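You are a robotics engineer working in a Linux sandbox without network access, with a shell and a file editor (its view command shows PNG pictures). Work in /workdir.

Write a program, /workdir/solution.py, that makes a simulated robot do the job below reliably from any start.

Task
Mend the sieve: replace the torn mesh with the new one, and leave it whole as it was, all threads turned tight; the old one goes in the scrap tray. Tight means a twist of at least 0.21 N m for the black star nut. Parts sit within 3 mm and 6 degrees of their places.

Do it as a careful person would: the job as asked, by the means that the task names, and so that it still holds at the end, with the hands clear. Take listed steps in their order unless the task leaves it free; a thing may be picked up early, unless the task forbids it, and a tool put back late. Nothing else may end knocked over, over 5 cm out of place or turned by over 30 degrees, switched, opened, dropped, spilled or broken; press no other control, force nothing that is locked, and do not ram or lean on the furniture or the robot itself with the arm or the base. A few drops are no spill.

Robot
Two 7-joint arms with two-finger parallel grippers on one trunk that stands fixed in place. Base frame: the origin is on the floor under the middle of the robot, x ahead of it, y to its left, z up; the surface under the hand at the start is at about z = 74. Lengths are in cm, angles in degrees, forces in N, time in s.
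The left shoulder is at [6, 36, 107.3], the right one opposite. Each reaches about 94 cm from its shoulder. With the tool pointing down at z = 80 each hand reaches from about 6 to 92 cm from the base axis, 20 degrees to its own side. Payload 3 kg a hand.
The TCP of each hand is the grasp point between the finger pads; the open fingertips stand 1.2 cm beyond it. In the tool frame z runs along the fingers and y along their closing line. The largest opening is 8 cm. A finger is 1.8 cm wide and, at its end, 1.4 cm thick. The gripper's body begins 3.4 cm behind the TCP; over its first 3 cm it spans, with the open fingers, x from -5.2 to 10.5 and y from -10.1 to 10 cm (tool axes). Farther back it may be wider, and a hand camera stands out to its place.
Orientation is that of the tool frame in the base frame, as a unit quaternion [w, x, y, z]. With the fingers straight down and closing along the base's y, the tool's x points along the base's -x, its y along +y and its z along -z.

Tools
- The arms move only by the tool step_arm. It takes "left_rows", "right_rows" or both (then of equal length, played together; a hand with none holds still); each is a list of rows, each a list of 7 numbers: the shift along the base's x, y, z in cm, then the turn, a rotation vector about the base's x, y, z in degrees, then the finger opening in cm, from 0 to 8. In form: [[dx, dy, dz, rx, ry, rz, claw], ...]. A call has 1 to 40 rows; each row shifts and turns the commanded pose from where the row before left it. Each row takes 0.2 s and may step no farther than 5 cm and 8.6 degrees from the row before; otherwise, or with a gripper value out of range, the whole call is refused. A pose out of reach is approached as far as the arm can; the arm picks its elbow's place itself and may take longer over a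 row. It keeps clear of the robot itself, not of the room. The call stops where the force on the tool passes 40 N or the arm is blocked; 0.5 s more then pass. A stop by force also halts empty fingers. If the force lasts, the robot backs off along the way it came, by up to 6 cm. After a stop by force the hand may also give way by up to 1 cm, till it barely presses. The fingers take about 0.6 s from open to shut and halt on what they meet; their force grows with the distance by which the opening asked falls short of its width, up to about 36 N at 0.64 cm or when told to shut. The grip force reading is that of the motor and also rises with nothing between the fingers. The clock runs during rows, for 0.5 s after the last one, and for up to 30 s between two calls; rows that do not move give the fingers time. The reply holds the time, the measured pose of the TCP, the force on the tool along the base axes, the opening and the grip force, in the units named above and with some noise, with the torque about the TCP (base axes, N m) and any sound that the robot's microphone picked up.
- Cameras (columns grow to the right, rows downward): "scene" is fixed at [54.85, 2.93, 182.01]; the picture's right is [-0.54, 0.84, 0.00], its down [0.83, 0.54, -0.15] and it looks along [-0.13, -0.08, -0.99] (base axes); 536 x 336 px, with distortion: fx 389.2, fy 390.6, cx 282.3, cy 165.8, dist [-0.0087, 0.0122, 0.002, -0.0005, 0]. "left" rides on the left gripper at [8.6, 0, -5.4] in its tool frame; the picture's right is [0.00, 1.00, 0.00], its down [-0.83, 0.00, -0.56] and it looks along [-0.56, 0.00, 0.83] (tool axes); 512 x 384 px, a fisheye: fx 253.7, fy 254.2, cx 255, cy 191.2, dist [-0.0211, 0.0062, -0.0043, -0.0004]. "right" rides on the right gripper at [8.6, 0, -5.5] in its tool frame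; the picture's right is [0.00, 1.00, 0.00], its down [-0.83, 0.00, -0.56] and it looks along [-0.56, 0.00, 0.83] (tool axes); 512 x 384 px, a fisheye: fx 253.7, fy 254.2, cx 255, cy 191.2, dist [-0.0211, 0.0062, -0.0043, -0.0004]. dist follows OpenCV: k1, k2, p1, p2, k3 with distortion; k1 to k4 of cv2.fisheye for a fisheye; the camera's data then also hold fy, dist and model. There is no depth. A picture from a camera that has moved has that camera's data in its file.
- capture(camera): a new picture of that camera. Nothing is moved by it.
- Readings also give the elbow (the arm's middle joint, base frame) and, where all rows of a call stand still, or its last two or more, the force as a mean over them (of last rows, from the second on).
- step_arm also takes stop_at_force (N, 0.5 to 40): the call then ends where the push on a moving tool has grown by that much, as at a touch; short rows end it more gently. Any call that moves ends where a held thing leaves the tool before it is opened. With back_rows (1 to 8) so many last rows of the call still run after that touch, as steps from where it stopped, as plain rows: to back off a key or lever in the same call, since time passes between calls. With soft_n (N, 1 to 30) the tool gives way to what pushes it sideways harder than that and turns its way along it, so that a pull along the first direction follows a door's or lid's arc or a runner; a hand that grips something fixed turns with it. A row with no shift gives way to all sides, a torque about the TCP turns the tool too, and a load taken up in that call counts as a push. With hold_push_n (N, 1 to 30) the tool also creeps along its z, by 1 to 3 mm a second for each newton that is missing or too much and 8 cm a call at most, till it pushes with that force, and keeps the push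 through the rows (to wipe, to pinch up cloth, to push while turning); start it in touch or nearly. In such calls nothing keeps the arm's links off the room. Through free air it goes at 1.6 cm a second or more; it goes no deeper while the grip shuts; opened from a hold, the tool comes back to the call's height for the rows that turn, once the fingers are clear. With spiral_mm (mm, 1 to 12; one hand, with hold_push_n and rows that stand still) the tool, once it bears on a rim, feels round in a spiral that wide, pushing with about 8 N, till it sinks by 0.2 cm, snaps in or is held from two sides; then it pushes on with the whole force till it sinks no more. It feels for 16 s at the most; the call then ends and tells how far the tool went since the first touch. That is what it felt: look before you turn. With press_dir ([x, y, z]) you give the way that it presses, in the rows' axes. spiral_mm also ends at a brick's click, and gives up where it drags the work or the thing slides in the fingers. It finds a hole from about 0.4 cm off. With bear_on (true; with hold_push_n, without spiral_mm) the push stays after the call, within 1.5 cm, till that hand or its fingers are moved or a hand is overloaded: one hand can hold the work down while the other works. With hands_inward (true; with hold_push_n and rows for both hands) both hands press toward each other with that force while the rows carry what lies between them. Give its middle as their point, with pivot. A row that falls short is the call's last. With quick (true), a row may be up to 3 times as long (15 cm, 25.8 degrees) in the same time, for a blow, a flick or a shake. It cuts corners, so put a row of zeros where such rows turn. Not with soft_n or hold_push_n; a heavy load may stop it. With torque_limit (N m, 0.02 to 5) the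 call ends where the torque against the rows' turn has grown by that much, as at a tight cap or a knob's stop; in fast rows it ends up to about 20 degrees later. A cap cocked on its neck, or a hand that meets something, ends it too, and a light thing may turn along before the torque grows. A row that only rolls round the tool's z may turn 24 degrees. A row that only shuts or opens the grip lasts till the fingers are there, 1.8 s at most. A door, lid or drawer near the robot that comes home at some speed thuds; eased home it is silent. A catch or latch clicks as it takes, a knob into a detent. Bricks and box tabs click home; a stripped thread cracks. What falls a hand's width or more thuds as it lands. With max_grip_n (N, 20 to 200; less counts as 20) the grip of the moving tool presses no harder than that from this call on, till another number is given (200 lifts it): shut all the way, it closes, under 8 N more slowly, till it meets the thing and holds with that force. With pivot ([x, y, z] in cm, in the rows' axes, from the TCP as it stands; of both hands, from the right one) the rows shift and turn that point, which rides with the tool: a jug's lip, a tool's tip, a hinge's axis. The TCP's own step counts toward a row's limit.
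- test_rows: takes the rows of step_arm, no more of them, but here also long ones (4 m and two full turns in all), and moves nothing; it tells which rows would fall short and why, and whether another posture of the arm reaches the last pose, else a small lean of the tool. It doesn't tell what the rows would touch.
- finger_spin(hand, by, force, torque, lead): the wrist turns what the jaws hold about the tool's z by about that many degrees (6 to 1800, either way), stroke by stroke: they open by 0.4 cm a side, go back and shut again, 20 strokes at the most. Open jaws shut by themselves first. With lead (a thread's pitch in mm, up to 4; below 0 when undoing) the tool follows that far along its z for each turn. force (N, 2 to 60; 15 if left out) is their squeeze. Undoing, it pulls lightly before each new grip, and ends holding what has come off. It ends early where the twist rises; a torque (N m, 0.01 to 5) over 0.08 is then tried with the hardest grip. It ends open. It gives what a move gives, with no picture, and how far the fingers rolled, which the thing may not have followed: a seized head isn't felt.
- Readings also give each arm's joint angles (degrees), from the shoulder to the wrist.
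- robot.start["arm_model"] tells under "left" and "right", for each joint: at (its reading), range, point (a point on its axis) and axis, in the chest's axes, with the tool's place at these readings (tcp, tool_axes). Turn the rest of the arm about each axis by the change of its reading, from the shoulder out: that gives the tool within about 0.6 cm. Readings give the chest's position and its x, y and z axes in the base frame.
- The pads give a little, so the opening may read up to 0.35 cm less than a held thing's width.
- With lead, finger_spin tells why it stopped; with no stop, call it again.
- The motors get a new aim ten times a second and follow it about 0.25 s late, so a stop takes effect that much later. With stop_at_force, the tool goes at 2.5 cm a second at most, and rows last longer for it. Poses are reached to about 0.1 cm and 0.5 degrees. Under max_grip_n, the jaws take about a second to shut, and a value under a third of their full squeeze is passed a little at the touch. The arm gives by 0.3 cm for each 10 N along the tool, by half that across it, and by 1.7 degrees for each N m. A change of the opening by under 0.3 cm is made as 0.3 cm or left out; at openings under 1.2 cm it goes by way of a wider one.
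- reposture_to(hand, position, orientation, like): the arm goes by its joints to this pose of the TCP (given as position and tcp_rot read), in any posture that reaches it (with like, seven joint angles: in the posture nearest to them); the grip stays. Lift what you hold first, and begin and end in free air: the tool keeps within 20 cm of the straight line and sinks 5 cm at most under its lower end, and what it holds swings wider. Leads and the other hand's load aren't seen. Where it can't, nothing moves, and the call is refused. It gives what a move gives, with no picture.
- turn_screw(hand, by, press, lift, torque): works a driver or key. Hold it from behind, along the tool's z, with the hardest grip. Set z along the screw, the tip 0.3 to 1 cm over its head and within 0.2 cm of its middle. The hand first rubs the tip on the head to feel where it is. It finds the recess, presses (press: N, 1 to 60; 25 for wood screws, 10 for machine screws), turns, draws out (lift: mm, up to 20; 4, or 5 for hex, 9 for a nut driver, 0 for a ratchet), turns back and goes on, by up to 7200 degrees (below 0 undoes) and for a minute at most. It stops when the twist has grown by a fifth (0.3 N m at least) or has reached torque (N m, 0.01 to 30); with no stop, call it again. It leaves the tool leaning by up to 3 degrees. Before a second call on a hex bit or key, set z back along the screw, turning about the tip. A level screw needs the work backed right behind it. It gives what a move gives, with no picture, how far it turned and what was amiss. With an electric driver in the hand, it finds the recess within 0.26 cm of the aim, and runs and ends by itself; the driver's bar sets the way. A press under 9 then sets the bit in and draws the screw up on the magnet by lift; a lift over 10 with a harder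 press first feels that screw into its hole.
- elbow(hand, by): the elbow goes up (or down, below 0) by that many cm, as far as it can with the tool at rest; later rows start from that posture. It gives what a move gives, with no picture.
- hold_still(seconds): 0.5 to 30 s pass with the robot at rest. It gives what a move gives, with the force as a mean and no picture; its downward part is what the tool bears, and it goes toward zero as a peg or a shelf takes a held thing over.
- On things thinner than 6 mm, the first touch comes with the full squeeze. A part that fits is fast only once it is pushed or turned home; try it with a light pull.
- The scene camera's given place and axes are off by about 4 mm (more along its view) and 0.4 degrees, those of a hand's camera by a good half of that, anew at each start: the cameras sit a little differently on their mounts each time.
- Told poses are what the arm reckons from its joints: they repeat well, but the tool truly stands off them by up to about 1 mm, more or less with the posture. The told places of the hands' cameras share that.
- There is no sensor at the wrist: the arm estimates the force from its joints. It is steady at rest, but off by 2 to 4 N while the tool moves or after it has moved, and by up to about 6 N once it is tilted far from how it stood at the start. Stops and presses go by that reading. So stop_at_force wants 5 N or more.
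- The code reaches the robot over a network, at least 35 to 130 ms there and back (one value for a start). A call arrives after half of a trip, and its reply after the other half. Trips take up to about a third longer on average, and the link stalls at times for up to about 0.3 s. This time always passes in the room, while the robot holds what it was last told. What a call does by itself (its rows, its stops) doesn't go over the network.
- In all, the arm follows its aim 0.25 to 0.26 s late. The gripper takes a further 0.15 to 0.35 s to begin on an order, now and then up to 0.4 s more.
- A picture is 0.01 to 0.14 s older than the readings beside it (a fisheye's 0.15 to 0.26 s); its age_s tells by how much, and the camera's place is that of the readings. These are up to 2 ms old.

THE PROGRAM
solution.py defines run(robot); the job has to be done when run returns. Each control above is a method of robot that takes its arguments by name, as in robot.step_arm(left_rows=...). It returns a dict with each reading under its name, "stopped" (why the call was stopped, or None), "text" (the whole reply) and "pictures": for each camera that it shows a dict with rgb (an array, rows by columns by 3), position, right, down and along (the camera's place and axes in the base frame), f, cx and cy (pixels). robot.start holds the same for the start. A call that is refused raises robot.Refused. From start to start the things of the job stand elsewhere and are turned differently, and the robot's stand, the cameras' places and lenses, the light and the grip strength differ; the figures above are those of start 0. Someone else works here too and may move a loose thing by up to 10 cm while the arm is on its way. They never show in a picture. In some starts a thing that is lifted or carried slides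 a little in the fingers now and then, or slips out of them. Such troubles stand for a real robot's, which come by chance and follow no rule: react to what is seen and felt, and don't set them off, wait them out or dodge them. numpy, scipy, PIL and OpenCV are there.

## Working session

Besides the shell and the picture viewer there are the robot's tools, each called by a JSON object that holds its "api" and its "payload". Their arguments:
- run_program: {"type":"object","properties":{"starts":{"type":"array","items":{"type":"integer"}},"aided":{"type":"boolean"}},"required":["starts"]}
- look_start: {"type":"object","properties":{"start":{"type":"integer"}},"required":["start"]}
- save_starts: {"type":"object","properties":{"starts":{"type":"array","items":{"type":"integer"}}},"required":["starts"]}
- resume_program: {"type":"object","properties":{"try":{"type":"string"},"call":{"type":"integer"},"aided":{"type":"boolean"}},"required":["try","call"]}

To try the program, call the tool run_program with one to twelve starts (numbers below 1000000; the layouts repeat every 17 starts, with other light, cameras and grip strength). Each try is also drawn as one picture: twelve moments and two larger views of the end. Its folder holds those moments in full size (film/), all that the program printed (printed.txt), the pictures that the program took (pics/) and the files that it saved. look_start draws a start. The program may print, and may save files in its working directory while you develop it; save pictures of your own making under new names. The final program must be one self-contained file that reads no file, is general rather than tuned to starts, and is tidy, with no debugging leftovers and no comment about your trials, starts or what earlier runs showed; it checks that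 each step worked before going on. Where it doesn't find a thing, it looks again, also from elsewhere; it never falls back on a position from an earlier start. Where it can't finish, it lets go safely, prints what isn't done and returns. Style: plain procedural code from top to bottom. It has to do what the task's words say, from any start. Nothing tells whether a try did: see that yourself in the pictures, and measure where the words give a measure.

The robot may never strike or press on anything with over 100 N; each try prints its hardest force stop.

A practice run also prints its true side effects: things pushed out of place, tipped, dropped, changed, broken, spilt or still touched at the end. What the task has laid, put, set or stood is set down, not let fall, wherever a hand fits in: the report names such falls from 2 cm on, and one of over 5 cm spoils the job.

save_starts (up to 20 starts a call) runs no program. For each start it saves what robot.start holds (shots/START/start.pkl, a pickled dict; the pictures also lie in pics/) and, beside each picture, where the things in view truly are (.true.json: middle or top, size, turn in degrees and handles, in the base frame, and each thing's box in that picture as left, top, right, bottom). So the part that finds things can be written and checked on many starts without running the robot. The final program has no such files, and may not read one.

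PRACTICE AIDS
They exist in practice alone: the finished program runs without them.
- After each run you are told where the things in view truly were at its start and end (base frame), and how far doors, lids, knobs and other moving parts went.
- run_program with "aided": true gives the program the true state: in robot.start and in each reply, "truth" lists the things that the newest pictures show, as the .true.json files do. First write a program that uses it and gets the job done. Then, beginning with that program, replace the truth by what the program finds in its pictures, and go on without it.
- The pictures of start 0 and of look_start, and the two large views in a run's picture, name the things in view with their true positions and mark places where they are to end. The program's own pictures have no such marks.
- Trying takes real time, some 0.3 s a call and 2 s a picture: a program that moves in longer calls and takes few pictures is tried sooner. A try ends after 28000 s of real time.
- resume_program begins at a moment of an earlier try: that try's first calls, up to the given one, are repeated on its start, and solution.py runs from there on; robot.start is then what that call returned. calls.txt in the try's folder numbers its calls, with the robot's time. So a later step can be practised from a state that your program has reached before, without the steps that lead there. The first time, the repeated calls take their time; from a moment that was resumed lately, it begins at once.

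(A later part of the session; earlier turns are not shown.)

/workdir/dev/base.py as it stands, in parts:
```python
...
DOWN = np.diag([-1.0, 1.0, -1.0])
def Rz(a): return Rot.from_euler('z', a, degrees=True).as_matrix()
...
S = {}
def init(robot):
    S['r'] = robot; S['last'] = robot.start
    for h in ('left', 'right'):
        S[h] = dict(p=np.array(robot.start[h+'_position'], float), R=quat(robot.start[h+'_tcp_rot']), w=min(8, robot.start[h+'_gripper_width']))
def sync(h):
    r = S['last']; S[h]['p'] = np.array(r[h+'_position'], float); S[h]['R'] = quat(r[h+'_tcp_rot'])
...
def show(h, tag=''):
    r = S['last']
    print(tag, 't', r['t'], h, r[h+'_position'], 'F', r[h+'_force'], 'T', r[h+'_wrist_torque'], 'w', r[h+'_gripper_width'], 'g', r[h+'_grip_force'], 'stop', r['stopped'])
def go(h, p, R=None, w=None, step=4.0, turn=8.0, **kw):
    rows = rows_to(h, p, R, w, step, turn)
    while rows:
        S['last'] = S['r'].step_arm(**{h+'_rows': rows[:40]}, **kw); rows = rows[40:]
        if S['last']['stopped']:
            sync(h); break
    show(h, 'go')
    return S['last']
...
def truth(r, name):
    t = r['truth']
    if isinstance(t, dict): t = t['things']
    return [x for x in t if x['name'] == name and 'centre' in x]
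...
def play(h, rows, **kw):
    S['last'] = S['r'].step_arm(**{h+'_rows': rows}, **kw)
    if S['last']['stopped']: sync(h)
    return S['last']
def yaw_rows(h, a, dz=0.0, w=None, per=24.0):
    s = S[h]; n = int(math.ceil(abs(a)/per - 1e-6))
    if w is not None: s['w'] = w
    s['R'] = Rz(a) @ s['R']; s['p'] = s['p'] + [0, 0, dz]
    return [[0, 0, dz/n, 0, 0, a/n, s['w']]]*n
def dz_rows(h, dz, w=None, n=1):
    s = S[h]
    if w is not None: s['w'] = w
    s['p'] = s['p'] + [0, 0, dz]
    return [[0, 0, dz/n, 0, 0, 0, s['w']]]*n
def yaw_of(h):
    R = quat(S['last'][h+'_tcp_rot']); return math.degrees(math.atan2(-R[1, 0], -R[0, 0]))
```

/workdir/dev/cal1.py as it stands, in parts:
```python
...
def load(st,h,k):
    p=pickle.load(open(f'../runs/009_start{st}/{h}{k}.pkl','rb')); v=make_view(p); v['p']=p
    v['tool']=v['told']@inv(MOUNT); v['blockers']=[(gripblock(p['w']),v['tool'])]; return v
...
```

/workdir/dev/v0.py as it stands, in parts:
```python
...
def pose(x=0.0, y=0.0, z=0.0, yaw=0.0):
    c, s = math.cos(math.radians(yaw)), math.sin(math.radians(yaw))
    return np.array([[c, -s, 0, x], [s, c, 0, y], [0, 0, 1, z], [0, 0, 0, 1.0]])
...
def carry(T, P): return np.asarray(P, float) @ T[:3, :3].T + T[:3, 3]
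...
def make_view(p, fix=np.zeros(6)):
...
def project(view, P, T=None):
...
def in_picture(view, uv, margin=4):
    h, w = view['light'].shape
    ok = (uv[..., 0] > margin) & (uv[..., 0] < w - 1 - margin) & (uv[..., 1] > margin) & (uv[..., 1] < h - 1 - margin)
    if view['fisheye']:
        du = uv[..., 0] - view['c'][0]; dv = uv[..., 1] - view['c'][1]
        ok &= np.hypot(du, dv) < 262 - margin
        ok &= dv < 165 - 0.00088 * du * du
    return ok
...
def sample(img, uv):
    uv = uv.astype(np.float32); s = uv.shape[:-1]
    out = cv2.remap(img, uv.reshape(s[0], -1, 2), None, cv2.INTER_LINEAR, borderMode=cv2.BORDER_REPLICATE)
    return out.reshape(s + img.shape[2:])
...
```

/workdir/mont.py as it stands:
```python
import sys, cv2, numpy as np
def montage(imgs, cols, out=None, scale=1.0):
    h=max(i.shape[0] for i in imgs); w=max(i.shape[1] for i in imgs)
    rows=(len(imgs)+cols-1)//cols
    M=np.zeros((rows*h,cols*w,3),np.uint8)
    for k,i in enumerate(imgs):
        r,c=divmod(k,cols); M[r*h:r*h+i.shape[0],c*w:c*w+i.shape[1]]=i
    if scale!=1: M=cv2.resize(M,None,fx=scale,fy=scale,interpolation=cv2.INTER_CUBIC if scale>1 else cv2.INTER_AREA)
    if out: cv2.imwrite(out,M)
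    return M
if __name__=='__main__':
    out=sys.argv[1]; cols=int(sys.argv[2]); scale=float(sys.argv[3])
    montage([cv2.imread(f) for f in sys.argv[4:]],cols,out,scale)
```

```bash
cd /workdir/dev; cat > col1.py <<'E'
from cal1 import *
import glob
np.set_printoptions(precision=2,suppress=True,linewidth=170)
F={'sieve clamp frame':[(x,y,2.4) for x in np.linspace(-11,11,12) for y in(-6.7,6.7)],
 'green sieve handle':[(x-1.6,y,1.4) for x in (0,1,2,2.8) for y in(-1.9,1.9)],
 'black star nut':[(0.9*np.cos(a),0.9*np.sin(a),1.6) for a in np.arange(8)*np.pi/4],
 'torn mesh':[(x,y,0.2) for x in np.linspace(-5,5,6) for y in(-3,-1,1,3)],
 'new mesh':[(x,y,0.2) for x in np.linspace(-6,6,6) for y in(-4,-1,1,4)],
 'scrap tray':[(x,y,0.4) for x in np.linspace(-8,8,6) for y in(-5,-1,1,5)],
 'mesh board':[(x,y,0.9) for x in np.linspace(-12,12,6) for y in(-15,-5,5,15)],
 'table':[(x,y,0) for x in np.linspace(-8,8,6) for y in(-16,-13,13,16)]}
R={}
for st in range(17):
    s=pickle.load(open(f'../shots/{st}/start.pkl','rb'))
    for cam in ('left','right','scene'):
        v=make_view(s['pictures'][cam]); tj=json.load(open(f'../shots/{st}/pics/000_{cam}.true.json'))['things']
        tj2=json.load(open(f'../shots/{st}/pics/000_scene.true.json'))['things']
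        img=cv2.GaussianBlur(v['rgb'],(0,0),0.8)
        px=img[::4,::4].reshape(-1,3); px=px[(px.min(1)>50)]; sat=(px.max(1)-px.min(1))/px.max(1)
        grey=np.median(px[sat<np.percentile(sat,60)],0)
        for x in tj+[dict(t,name='table') for t in tj if t['name']=='sieve base frame']:
            if x['name'] not in F or 'centre' not in x: continue
            T=pose(*x['centre'][:2],x['foot_top_z'][0],x['yaw']); uv=project(v,carry(T,F[x['name']])); ok=in_picture(v,uv)
            if ok.mean()<0.6: continue
            c=np.median(sample(img,uv[ok][:,None])[:,0],0)/grey
            R.setdefault((x['name'],cam=='scene'),[]).append([c.mean(),(c[0]-c[1])/c.mean(),(c[1]-c[2])/c.mean()])
        if cam=='left': print(st,grey,end='; ')
print()
for k,a in sorted(R.items()):
    a=np.array(a); print(k,len(a),'light',np.percentile(a[:,0],[0,15,50,85,100]),'r-g',np.percentile(a[:,1],[0,15,50,85,100]),'g-b',np.percentile(a[:,2],[0,15,50,85,100]))
E
python col1.py; cd ..; python mont.py view/a.png 4 0.62 $(for i in 1 2 3 4 7 8 9 11 12 13 14 16; do echo shots/$i/pics/000_left.png; done)
```

```text
0 [164.09 150.66 129.96]; 1 [200.6  183.77 160.25]; 2 [195.44 180.26 153.3 ]; 3 [175.73 164.54 139.89]; 4 [164.17 147.03 125.51]; 5 [173.97 153.94 126.97]; 6 [152.93 142.3  125.95]; 7 [167.68 152.96 131.21]; 8 [187.38 170.85 148.06]; 9 [173.26 159.39 133.84]; 10 [210.32 187.89 157.51]; 11 [159.71 151.76 128.84]; 12 [220.32 208.54 186.22]; 13 [170.35 161.03 140.7 ]; 14 [178.84 164.66 146.11]; 15 [176.67 166.86 143.82]; 16 [184.54 177.12 156.44]; 
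('black star nut', False) 62 light [0.22 0.45 0.54 0.7  0.89] r-g [-0.27 -0.06  0.02  0.05  0.14] g-b [-0.05 -0.02  0.03  0.14  0.29]
('black star nut', True) 34 light [0.39 0.58 0.75 0.89 1.06] r-g [-0.18 -0.09 -0.05 -0.01  0.06] g-b [-0.04  0.01  0.07  0.14  0.22]
('green sieve handle', False) 62 light [0.33 0.63 0.74 0.85 0.97] r-g [-0.56 -0.47 -0.37 -0.25 -0.16] g-b [0.13 0.27 0.34 0.44 0.58]
('green sieve handle', True) 34 light [0.5  0.68 0.82 0.94 1.16] r-g [-0.33 -0.28 -0.18 -0.12  0.03] g-b [0.11 0.14 0.21 0.31 0.35]
('mesh board', False) 16 light [0.85 0.93 1.05 1.11 1.13] r-g [-0.02  0.14  0.15  0.16  0.17] g-b [0.16 0.18 0.19 0.21 0.22]
('mesh board', True) 14 light [0.8  0.92 0.96 1.03 1.1 ] r-g [-0.04  0.07  0.14  0.15  0.16] g-b [0.17 0.18 0.19 0.22 0.23]
('new mesh', False) 19 light [0.56 0.71 0.83 0.9  0.96] r-g [0.1  0.11 0.12 0.12 0.15] g-b [0.07 0.1  0.13 0.16 0.22]
('new mesh', True) 17 light [0.63 0.7  0.81 0.91 0.95] r-g [0.08 0.1  0.12 0.14 0.15] g-b [0.08 0.11 0.13 0.17 0.22]
('scrap tray', False) 31 light [0.59 0.65 0.82 0.98 1.19] r-g [0.23 0.53 0.78 1.19 1.28] g-b [-0.03  0.    0.05  0.18  0.2 ]
('scrap tray', True) 17 light [0.58 0.61 0.71 0.75 0.77] r-g [0.53 0.86 0.96 1.09 1.24] g-b [0.04 0.08 0.12 0.15 0.17]
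('sieve clamp frame', False) 32 light [1.1  1.13 1.2  1.23 1.27] r-g [-0.04  0.02  0.16  0.29  0.32] g-b [0.2  0.23 0.26 0.31 0.33]
('sieve clamp frame', True) 17 light [0.92 0.99 1.07 1.1  1.18] r-g [-0.04  0.15  0.26  0.31  0.33] g-b [0.23 0.28 0.3  0.33 0.34]
('table', False) 28 light [1.09 1.14 1.19 1.23 1.25] r-g [-0.02 -0.01 -0.    0.    0.01] g-b [-0.03 -0.02 -0.01  0.    0.06]
('table', True) 17 light [0.91 1.05 1.08 1.2  1.22] r-g [-0.04 -0.01 -0.    0.    0.02] g-b [-0.04 -0.01 -0.01  0.    0.01]
('torn mesh', False) 34 light [0.63 0.79 0.85 0.89 0.92] r-g [0.03 0.05 0.06 0.08 0.11] g-b [-0.01  0.01  0.03  0.05  0.09]
('torn mesh', True) 17 light [0.66 0.73 0.79 0.83 0.92] r-g [0.04 0.06 0.07 0.08 0.11] g-b [0.01 0.02 0.03 0.05 0.1 ]
```

View /workdir/view/a.png

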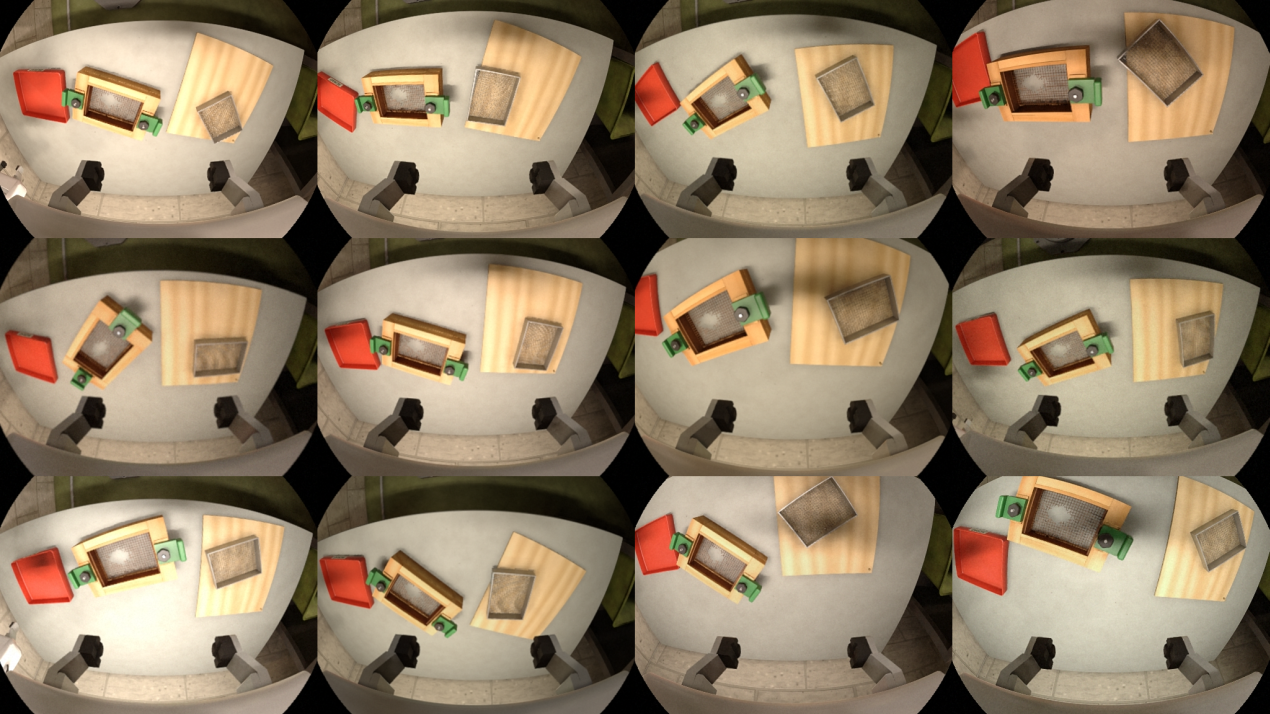

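```bash
cd /workdir; cat > dev/e11.py <<'E'
def nut(robot):
    rr = robot.capture(camera='left')
    n = max(truth(rr, 'black star nut'), key=lambda x: x['centre'][1]); b = truth(rr, 'sieve base frame')[0]; g = max(truth(rr, 'green sieve handle'), key=lambda x: x['centre'][1])
    return f"nut {n['centre']} {n['yaw']} base {b['centre']} {b['yaw']} handle {g['yaw']}"
def extra(r): return [l for l in r['text'].split('\n') if not l.startswith(('t:', 'left_', 'right_', 'chest', 'left joints'))]
def run(robot):
    init(robot); h = 'left'
    S[h]['w'] = 3.5
    play(h, dz_rows(h, 1.6) + dz_rows(h, 0) + yaw_rows(h, -22) + dz_rows(h, -1.45)); show(h, 'back')
    for tq in (0.25, 0.35, 0.5):
        r = robot.finger_spin(hand=h, by=200, force=20, torque=tq, lead=1.25); S['last'] = r; sync(h); S[h]['w'] = r[h+'_gripper_width']
        print(tq, r['t'], round(yaw_of(h), 1), r[h+'_position'], r[h+'_gripper_width'], nut(robot), extra(r))
    rr = robot.capture(camera='left'); n = max(truth(rr, 'black star nut'), key=lambda x: x['centre'][1])['centre']
    go(h, S[h]['p'] + [0, 0, 2], w=3.5); go(h, [n[0], n[1], 84.7], Rz(-90) @ DOWN); go(h, [n[0], n[1], 82.75]); play(h, dz_rows(h, 0, 0.0))
    for press in (0, 25):
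        for k in range(6):
            d = 0.8 * (-1) ** (k // 2 + k % 2 * 0)
            kw = dict(hold_push_n=press) if press else {}
            r = play(h, [[0, d / 4, 0, 0, 0, 0, 0]] * 4, **kw); print(press, d, r[h+'_position'], r[h+'_force'], r['stopped'])
    print(nut(robot))
    r = robot.elbow(hand=h, by=20); print(r['text'])
E
cat dev/base.py dev/e11.py > solution.py
```

```text
(no output)
```

{"api": "resume_program", "payload": {"try": "010_start0", "call": 91, "aided": true}}

```text
start 0: the program ran to its end; ended at 278 s after 26 calls; force stops 0; side effects: sieve handle0 is still touched; sieve nut0 is still touched; picture: runs/013_start0/film.png
truly, at the start (base frame, cm): sieve base frame middle [64.5, 6.7, 78.6], turned -91.0 degrees; new mesh middle [51.5, 35.4, 76.4], turned -163.0 degrees; sieve clamp frame middle [64.5, 6.7, 78.9], turned -91.0 degrees; green sieve handle middle [64.8, 18.4, 81.3], turned 89.0 degrees; green sieve handle middle [64.3, -5.0, 81.3], turned -91.0 degrees; black star nut middle [64.8, 16.8, 82.1], turned -91.0 degrees; black star nut middle [64.3, -3.4, 82.1], turned -91.0 degrees; torn mesh middle [64.5, 6.7, 77.5], turned -91.0 degrees; scrap tray top [48.0, -24.1, 74.4], turned -89.0 degrees; scrap tray middle [48.0, -24.1, 75.7], turned -89.0 degrees; mesh board middle [54.9, 46.5, 75.1], turned -74.0 degrees
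truly, at the end (base frame, cm): sieve base frame middle [57.5, 14.7, 78.6], turned -131.0 degrees; new mesh middle [51.5, 35.4, 76.4], turned -163.0 degrees; sieve clamp frame middle [57.5, 14.7, 78.9], turned -131.0 degrees; green sieve handle middle [65.3, 23.5, 81.3], turned 46.0 degrees; green sieve handle middle [49.8, 5.9, 81.3], turned -131.0 degrees; black star nut middle [64.1, 22.3, 82.1], turned -159.0 degrees; black star nut middle [50.8, 7.1, 82.1], turned -131.0 degrees; torn mesh middle [57.5, 14.7, 77.5], turned -131.0 degrees; scrap tray top [48.0, -24.1, 74.4], turned -89.0 degrees; mesh board middle [54.9, 46.5, 75.1], turned -74.0 degrees; scrap tray middle [48.0, -24.1, 75.7], turned -89.0 degrees
back t 196.8 left [64.72, 16.71, 82.72] F [1.2, -0.2, 3.3] T [0.2, 0.14, 0.07] w 3.5 g 0.0 stop None
0.25 213.2 -179.5 [64.73, 16.81, 82.72] 4.41 nut [64.3, 17.0, 82.1] -111.0 base [64.3, 6.9, 78.6] -90.0 handle 88.0 ['fingers rolled: 115.0', 'strokes: 3', 'stopped: the twist at the wrist rose to the torque asked for']
0.35 226.0 175.9 [64.78, 16.94, 82.7] 4.22 nut [64.3, 17.0, 82.1] -116.0 base [64.1, 6.9, 78.6] -91.0 handle 86.0 ['fingers rolled: 1.0', 'strokes: 2', 'stopped: the twist at the wrist rose to the torque asked for']
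0.5 255.4 -47.6 [64.4, 16.99, 82.55] 0.0 nut [63.8, 19.7, 82.1] -169.0 base [56.0, 13.3, 78.6] -141.0 handle 37.0 ['fingers rolled: 100.0', 'strokes: 2', 'stopped: the grip shut on nothing']
go t 256.9 left [64.38, 16.99, 84.56] F [0.0, 0.4, 0.4] T [-0.01, 0.13, -0.04] w 3.5 g 0.1 stop None
go t 258.7 left [63.79, 19.7, 84.71] F [-0.6, 0.0, 0.8] T [0.3, -0.01, -0.09] w 3.5 g 0.0 stop None
go t 259.5 left [63.86, 19.67, 82.77] F [0.9, -0.1, 1.9] T [0.3, -0.06, -0.02] w 3.5 g 0.2 stop None
0 0.8 [63.77, 20.42, 82.74] [1.4, -2.5, 1.8] None
0 0.8 [63.77, 21.25, 82.71] [-2.0, -3.4, 4.6] None
0 -0.8 [63.78, 20.62, 82.74] [-1.2, 4.0, 4.3] None
0 -0.8 [63.8, 19.75, 82.75] [-1.1, 4.3, 2.3] None
0 0.8 [63.75, 20.47, 82.74] [0.6, -3.4, 0.5] None
0 0.8 [63.78, 21.22, 82.74] [-0.3, -2.1, 1.5] None
25 0.8 [64.01, 21.71, 82.67] [-1.4, -6.1, 21.6] None
25 0.8 [64.14, 22.35, 82.61] [-0.7, -9.1, 23.3] None
25 -0.8 [64.14, 22.35, 82.6] [-1.8, 5.0, 25.1] None
25 -0.8 [64.16, 21.78, 82.55] [2.3, 10.2, 25.3] None
25 0.8 [64.17, 21.78, 82.55] [4.1, -4.7, 24.3] None
25 0.8 [64.12, 22.43, 82.53] [-1.3, -10.0, 25.5] None
nut [64.1, 22.3, 82.1] -159.0 base [57.5, 14.7, 78.6] -131.0 handle 46.0
t: 278.2
left_position: [64.12, 22.43, 82.52]
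left_tcp_rot: [0.002, 0.706, 0.708, -0.001]
left_force: [-0.7, -9.8, 28.5]
left_wrist_torque: [0.31, 0.49, 0.21]
left_gripper_width: 2.74
left_grip_force: 36.5
left_joint angles: [6.6, 29.9, 6.4, 116.8, -5.4, 33.5, -73.1]
left_elbow: [28.6, 32.41, 130.59]
left hand out of reach, approached as far as the arm can: row 1
right_position: [50.99, -28.1, 101.77]
right_tcp_rot: [0.0, 0.0, 1.0, 0.0]
right_force: [0.3, -0.6, -0.1]
right_wrist_torque: [-0.06, 0.04, -0.08]
right_gripper_width: 8.02
right_grip_force: 0.0
right_joint angles: [5.2, -11.6, 4.7, 140.1, 1.2, 51.5, 9.1]
right_elbow: [7.6, -35.21, 139.9]
chest position: [-0.05, -0.05, 107.3]
chest axes: [[1.0, 0.0, 0.0006], [0.0, 1.0, 0.0004], [-0.0006, -0.0004, 1.0]]
```

```bash
cd /workdir; cat runs/013_start0/printed.txt | cut -c1-420 | head -12
```

```text
back t 196.8 left [64.72, 16.71, 82.72] F [1.2, -0.2, 3.3] T [0.2, 0.14, 0.07] w 3.5 g 0.0 stop None
0.25 213.2 -179.5 [64.73, 16.81, 82.72] 4.41 nut [64.3, 17.0, 82.1] -111.0 base [64.3, 6.9, 78.6] -90.0 handle 88.0 ['fingers rolled: 115.0', 'strokes: 3', 'stopped: the twist at the wrist rose to the torque asked for']
0.35 226.0 175.9 [64.78, 16.94, 82.7] 4.22 nut [64.3, 17.0, 82.1] -116.0 base [64.1, 6.9, 78.6] -91.0 handle 86.0 ['fingers rolled: 1.0', 'strokes: 2', 'stopped: the twist at the wrist rose to the torque asked for']
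0.5 255.4 -47.6 [64.4, 16.99, 82.55] 0.0 nut [63.8, 19.7, 82.1] -169.0 base [56.0, 13.3, 78.6] -141.0 handle 37.0 ['fingers rolled: 100.0', 'strokes: 2', 'stopped: the grip shut on nothing']
go t 256.9 left [64.38, 16.99, 84.56] F [0.0, 0.4, 0.4] T [-0.01, 0.13, -0.04] w 3.5 g 0.1 stop None
go t 258.7 left [63.79, 19.7, 84.71] F [-0.6, 0.0, 0.8] T [0.3, -0.01, -0.09] w 3.5 g 0.0 stop None
go t 259.5 left [63.86, 19.67, 82.77] F [0.9, -0.1, 1.9] T [0.3, -0.06, -0.02] w 3.5 g 0.2 stop None
0 0.8 [63.77, 20.42, 82.74] [1.4, -2.5, 1.8] None
0 0.8 [63.77, 21.25, 82.71] [-2.0, -3.4, 4.6] None
0 -0.8 [63.78, 20.62, 82.74] [-1.2, 4.0, 4.3] None
0 -0.8 [63.8, 19.75, 82.75] [-1.1, 4.3, 2.3] None
0 0.8 [63.75, 20.47, 82.74] [0.6, -3.4, 0.5] None
```

```bash
cd /workdir; df -h . | tail -1; du -sh runs; ls runs/013_start0/pics | head -5; python - <<'E'
import json,math,pickle
for st in range(17):
    t={x['name']:x for x in json.load(open(f'shots/{st}/pics/000_scene.true.json'))['things'] if 'centre' in x}
    b=t['sieve base frame']; c=b['centre']; a=math.radians(b['yaw']); u=(math.cos(a),math.sin(a)); v=(-u[1],u[0])
    d=lambda p,s:round(math.hypot(p[0]-6,p[1]-36*s))
    P=lambda i,j:(c[0]+i*u[0]+j*v[0],c[1]+i*u[1]+j*v[1])
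    s=pickle.load(open(f'shots/{st}/start.pkl','rb'))
    print(st,c[:2],b['yaw'],'L nuts',d(P(10.1,0),1),d(P(-10.1,0),1),'R wall',min(d(P(0,5.8),-1),d(P(0,-5.8),-1)),'tray',t['scrap tray']['centre'][:2],'L',d(t['scrap tray']['centre'],1),s['left_position'],s['right_position'])
E
```

```text
/dev/vda        252G  1.6G   80G   2% /
225M	runs
124_left.json
124_left.png
127_left.json
127_left.png
130_left.json
0 [64.5, 6.7] -91.0 L nuts 70 62 R wall 68 tray [48.0, -24.1] L 73 [56.41, 27.31, 104.8] [51.05, -28.07, 101.71]
1 [58.6, 12.6] -112.0 L nuts 59 58 R wall 69 tray [54.0, -16.6] L 71 [45.53, 25.78, 111.22] [63.22, -15.88, 101.88]
2 [62.9, 16.9] -93.0 L nuts 63 58 R wall 74 tray [63.1, -18.0] L 79 [52.56, 38.02, 110.64] [56.69, -16.86, 100.9]
3 [62.5, 15.4] -63.0 L nuts 68 53 R wall 71 tray [59.7, -17.8] L 76 [51.28, 35.9, 109.32] [62.23, -18.38, 104.01]
4 [54.4, 5.7] -90.0 L nuts 63 52 R wall 60 tray [48.0, -21.5] L 71 [50.52, 22.04, 103.0] [63.9, -26.11, 108.36]
5 [55.5, 15.3] -68.0 L nuts 61 47 R wall 66 tray [62.5, -16.1] L 77 [54.61, 27.26, 103.73] [58.94, -10.08, 109.7]
6 [56.4, 16.5] -61.0 L nuts 62 47 R wall 67 tray [51.8, -12.0] L 66 [46.57, 31.69, 101.47] [53.39, -18.4, 107.16]
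7 [59.8, 17.8] -44.0 L nuts 66 48 R wall 70 tray [63.5, -16.0] L 78 [46.68, 33.46, 107.67] [57.97, -12.5, 109.85]
8 [66.5, 13.2] -110.0 L nuts 66 65 R wall 75 tray [65.0, -17.8] L 80 [51.28, 30.0, 110.23] [62.1, -14.54, 105.94]
9 [62.6, 11.6] -73.0 L nuts 69 56 R wall 69 tray [53.8, -20.6] L 74 [59.41, 30.51, 103.94] [52.51, -17.73, 101.33]
10 [47.6, 14.4] -85.0 L nuts 53 42 R wall 61 tray [48.3, -15.6] L 67 [46.13, 25.06, 106.74] [56.7, -14.14, 103.28]
11 [56.1, 18.3] -69.0 L nuts 60 47 R wall 69 tray [52.3, -16.5] L 70 [41.26, 32.32, 108.62] [64.81, -15.47, 102.02]
12 [54.9, 13.3] -75.0 L nuts 61 48 R wall 64 tray [60.9, -20.0] L 78 [49.16, 21.73, 109.39] [58.35, -12.57, 101.12]
13 [68.4, 10.5] -133.0 L nuts 65 72 R wall 77 tray [62.6, -19.6] L 79 [51.13, 28.34, 108.32] [65.23, -19.15, 109.67]
14 [70.2, 5.0] -128.0 L nuts 70 74 R wall 74 tray [62.7, -23.2] L 82 [64.28, 26.47, 110.92] [60.25, -28.28, 107.12]
15 [61.7, 15.3] -64.0 L nuts 67 53 R wall 70 tray [63.7, -13.5] L 76 [43.48, 29.14, 110.33] [61.92, -15.36, 103.59]
16 [50.4, 4.8] -114.0 L nuts 57 53 R wall 58 tray [57.6, -27.1] L 82 [55.72, 14.68, 106.06] [56.4, -23.59, 101.68]
```

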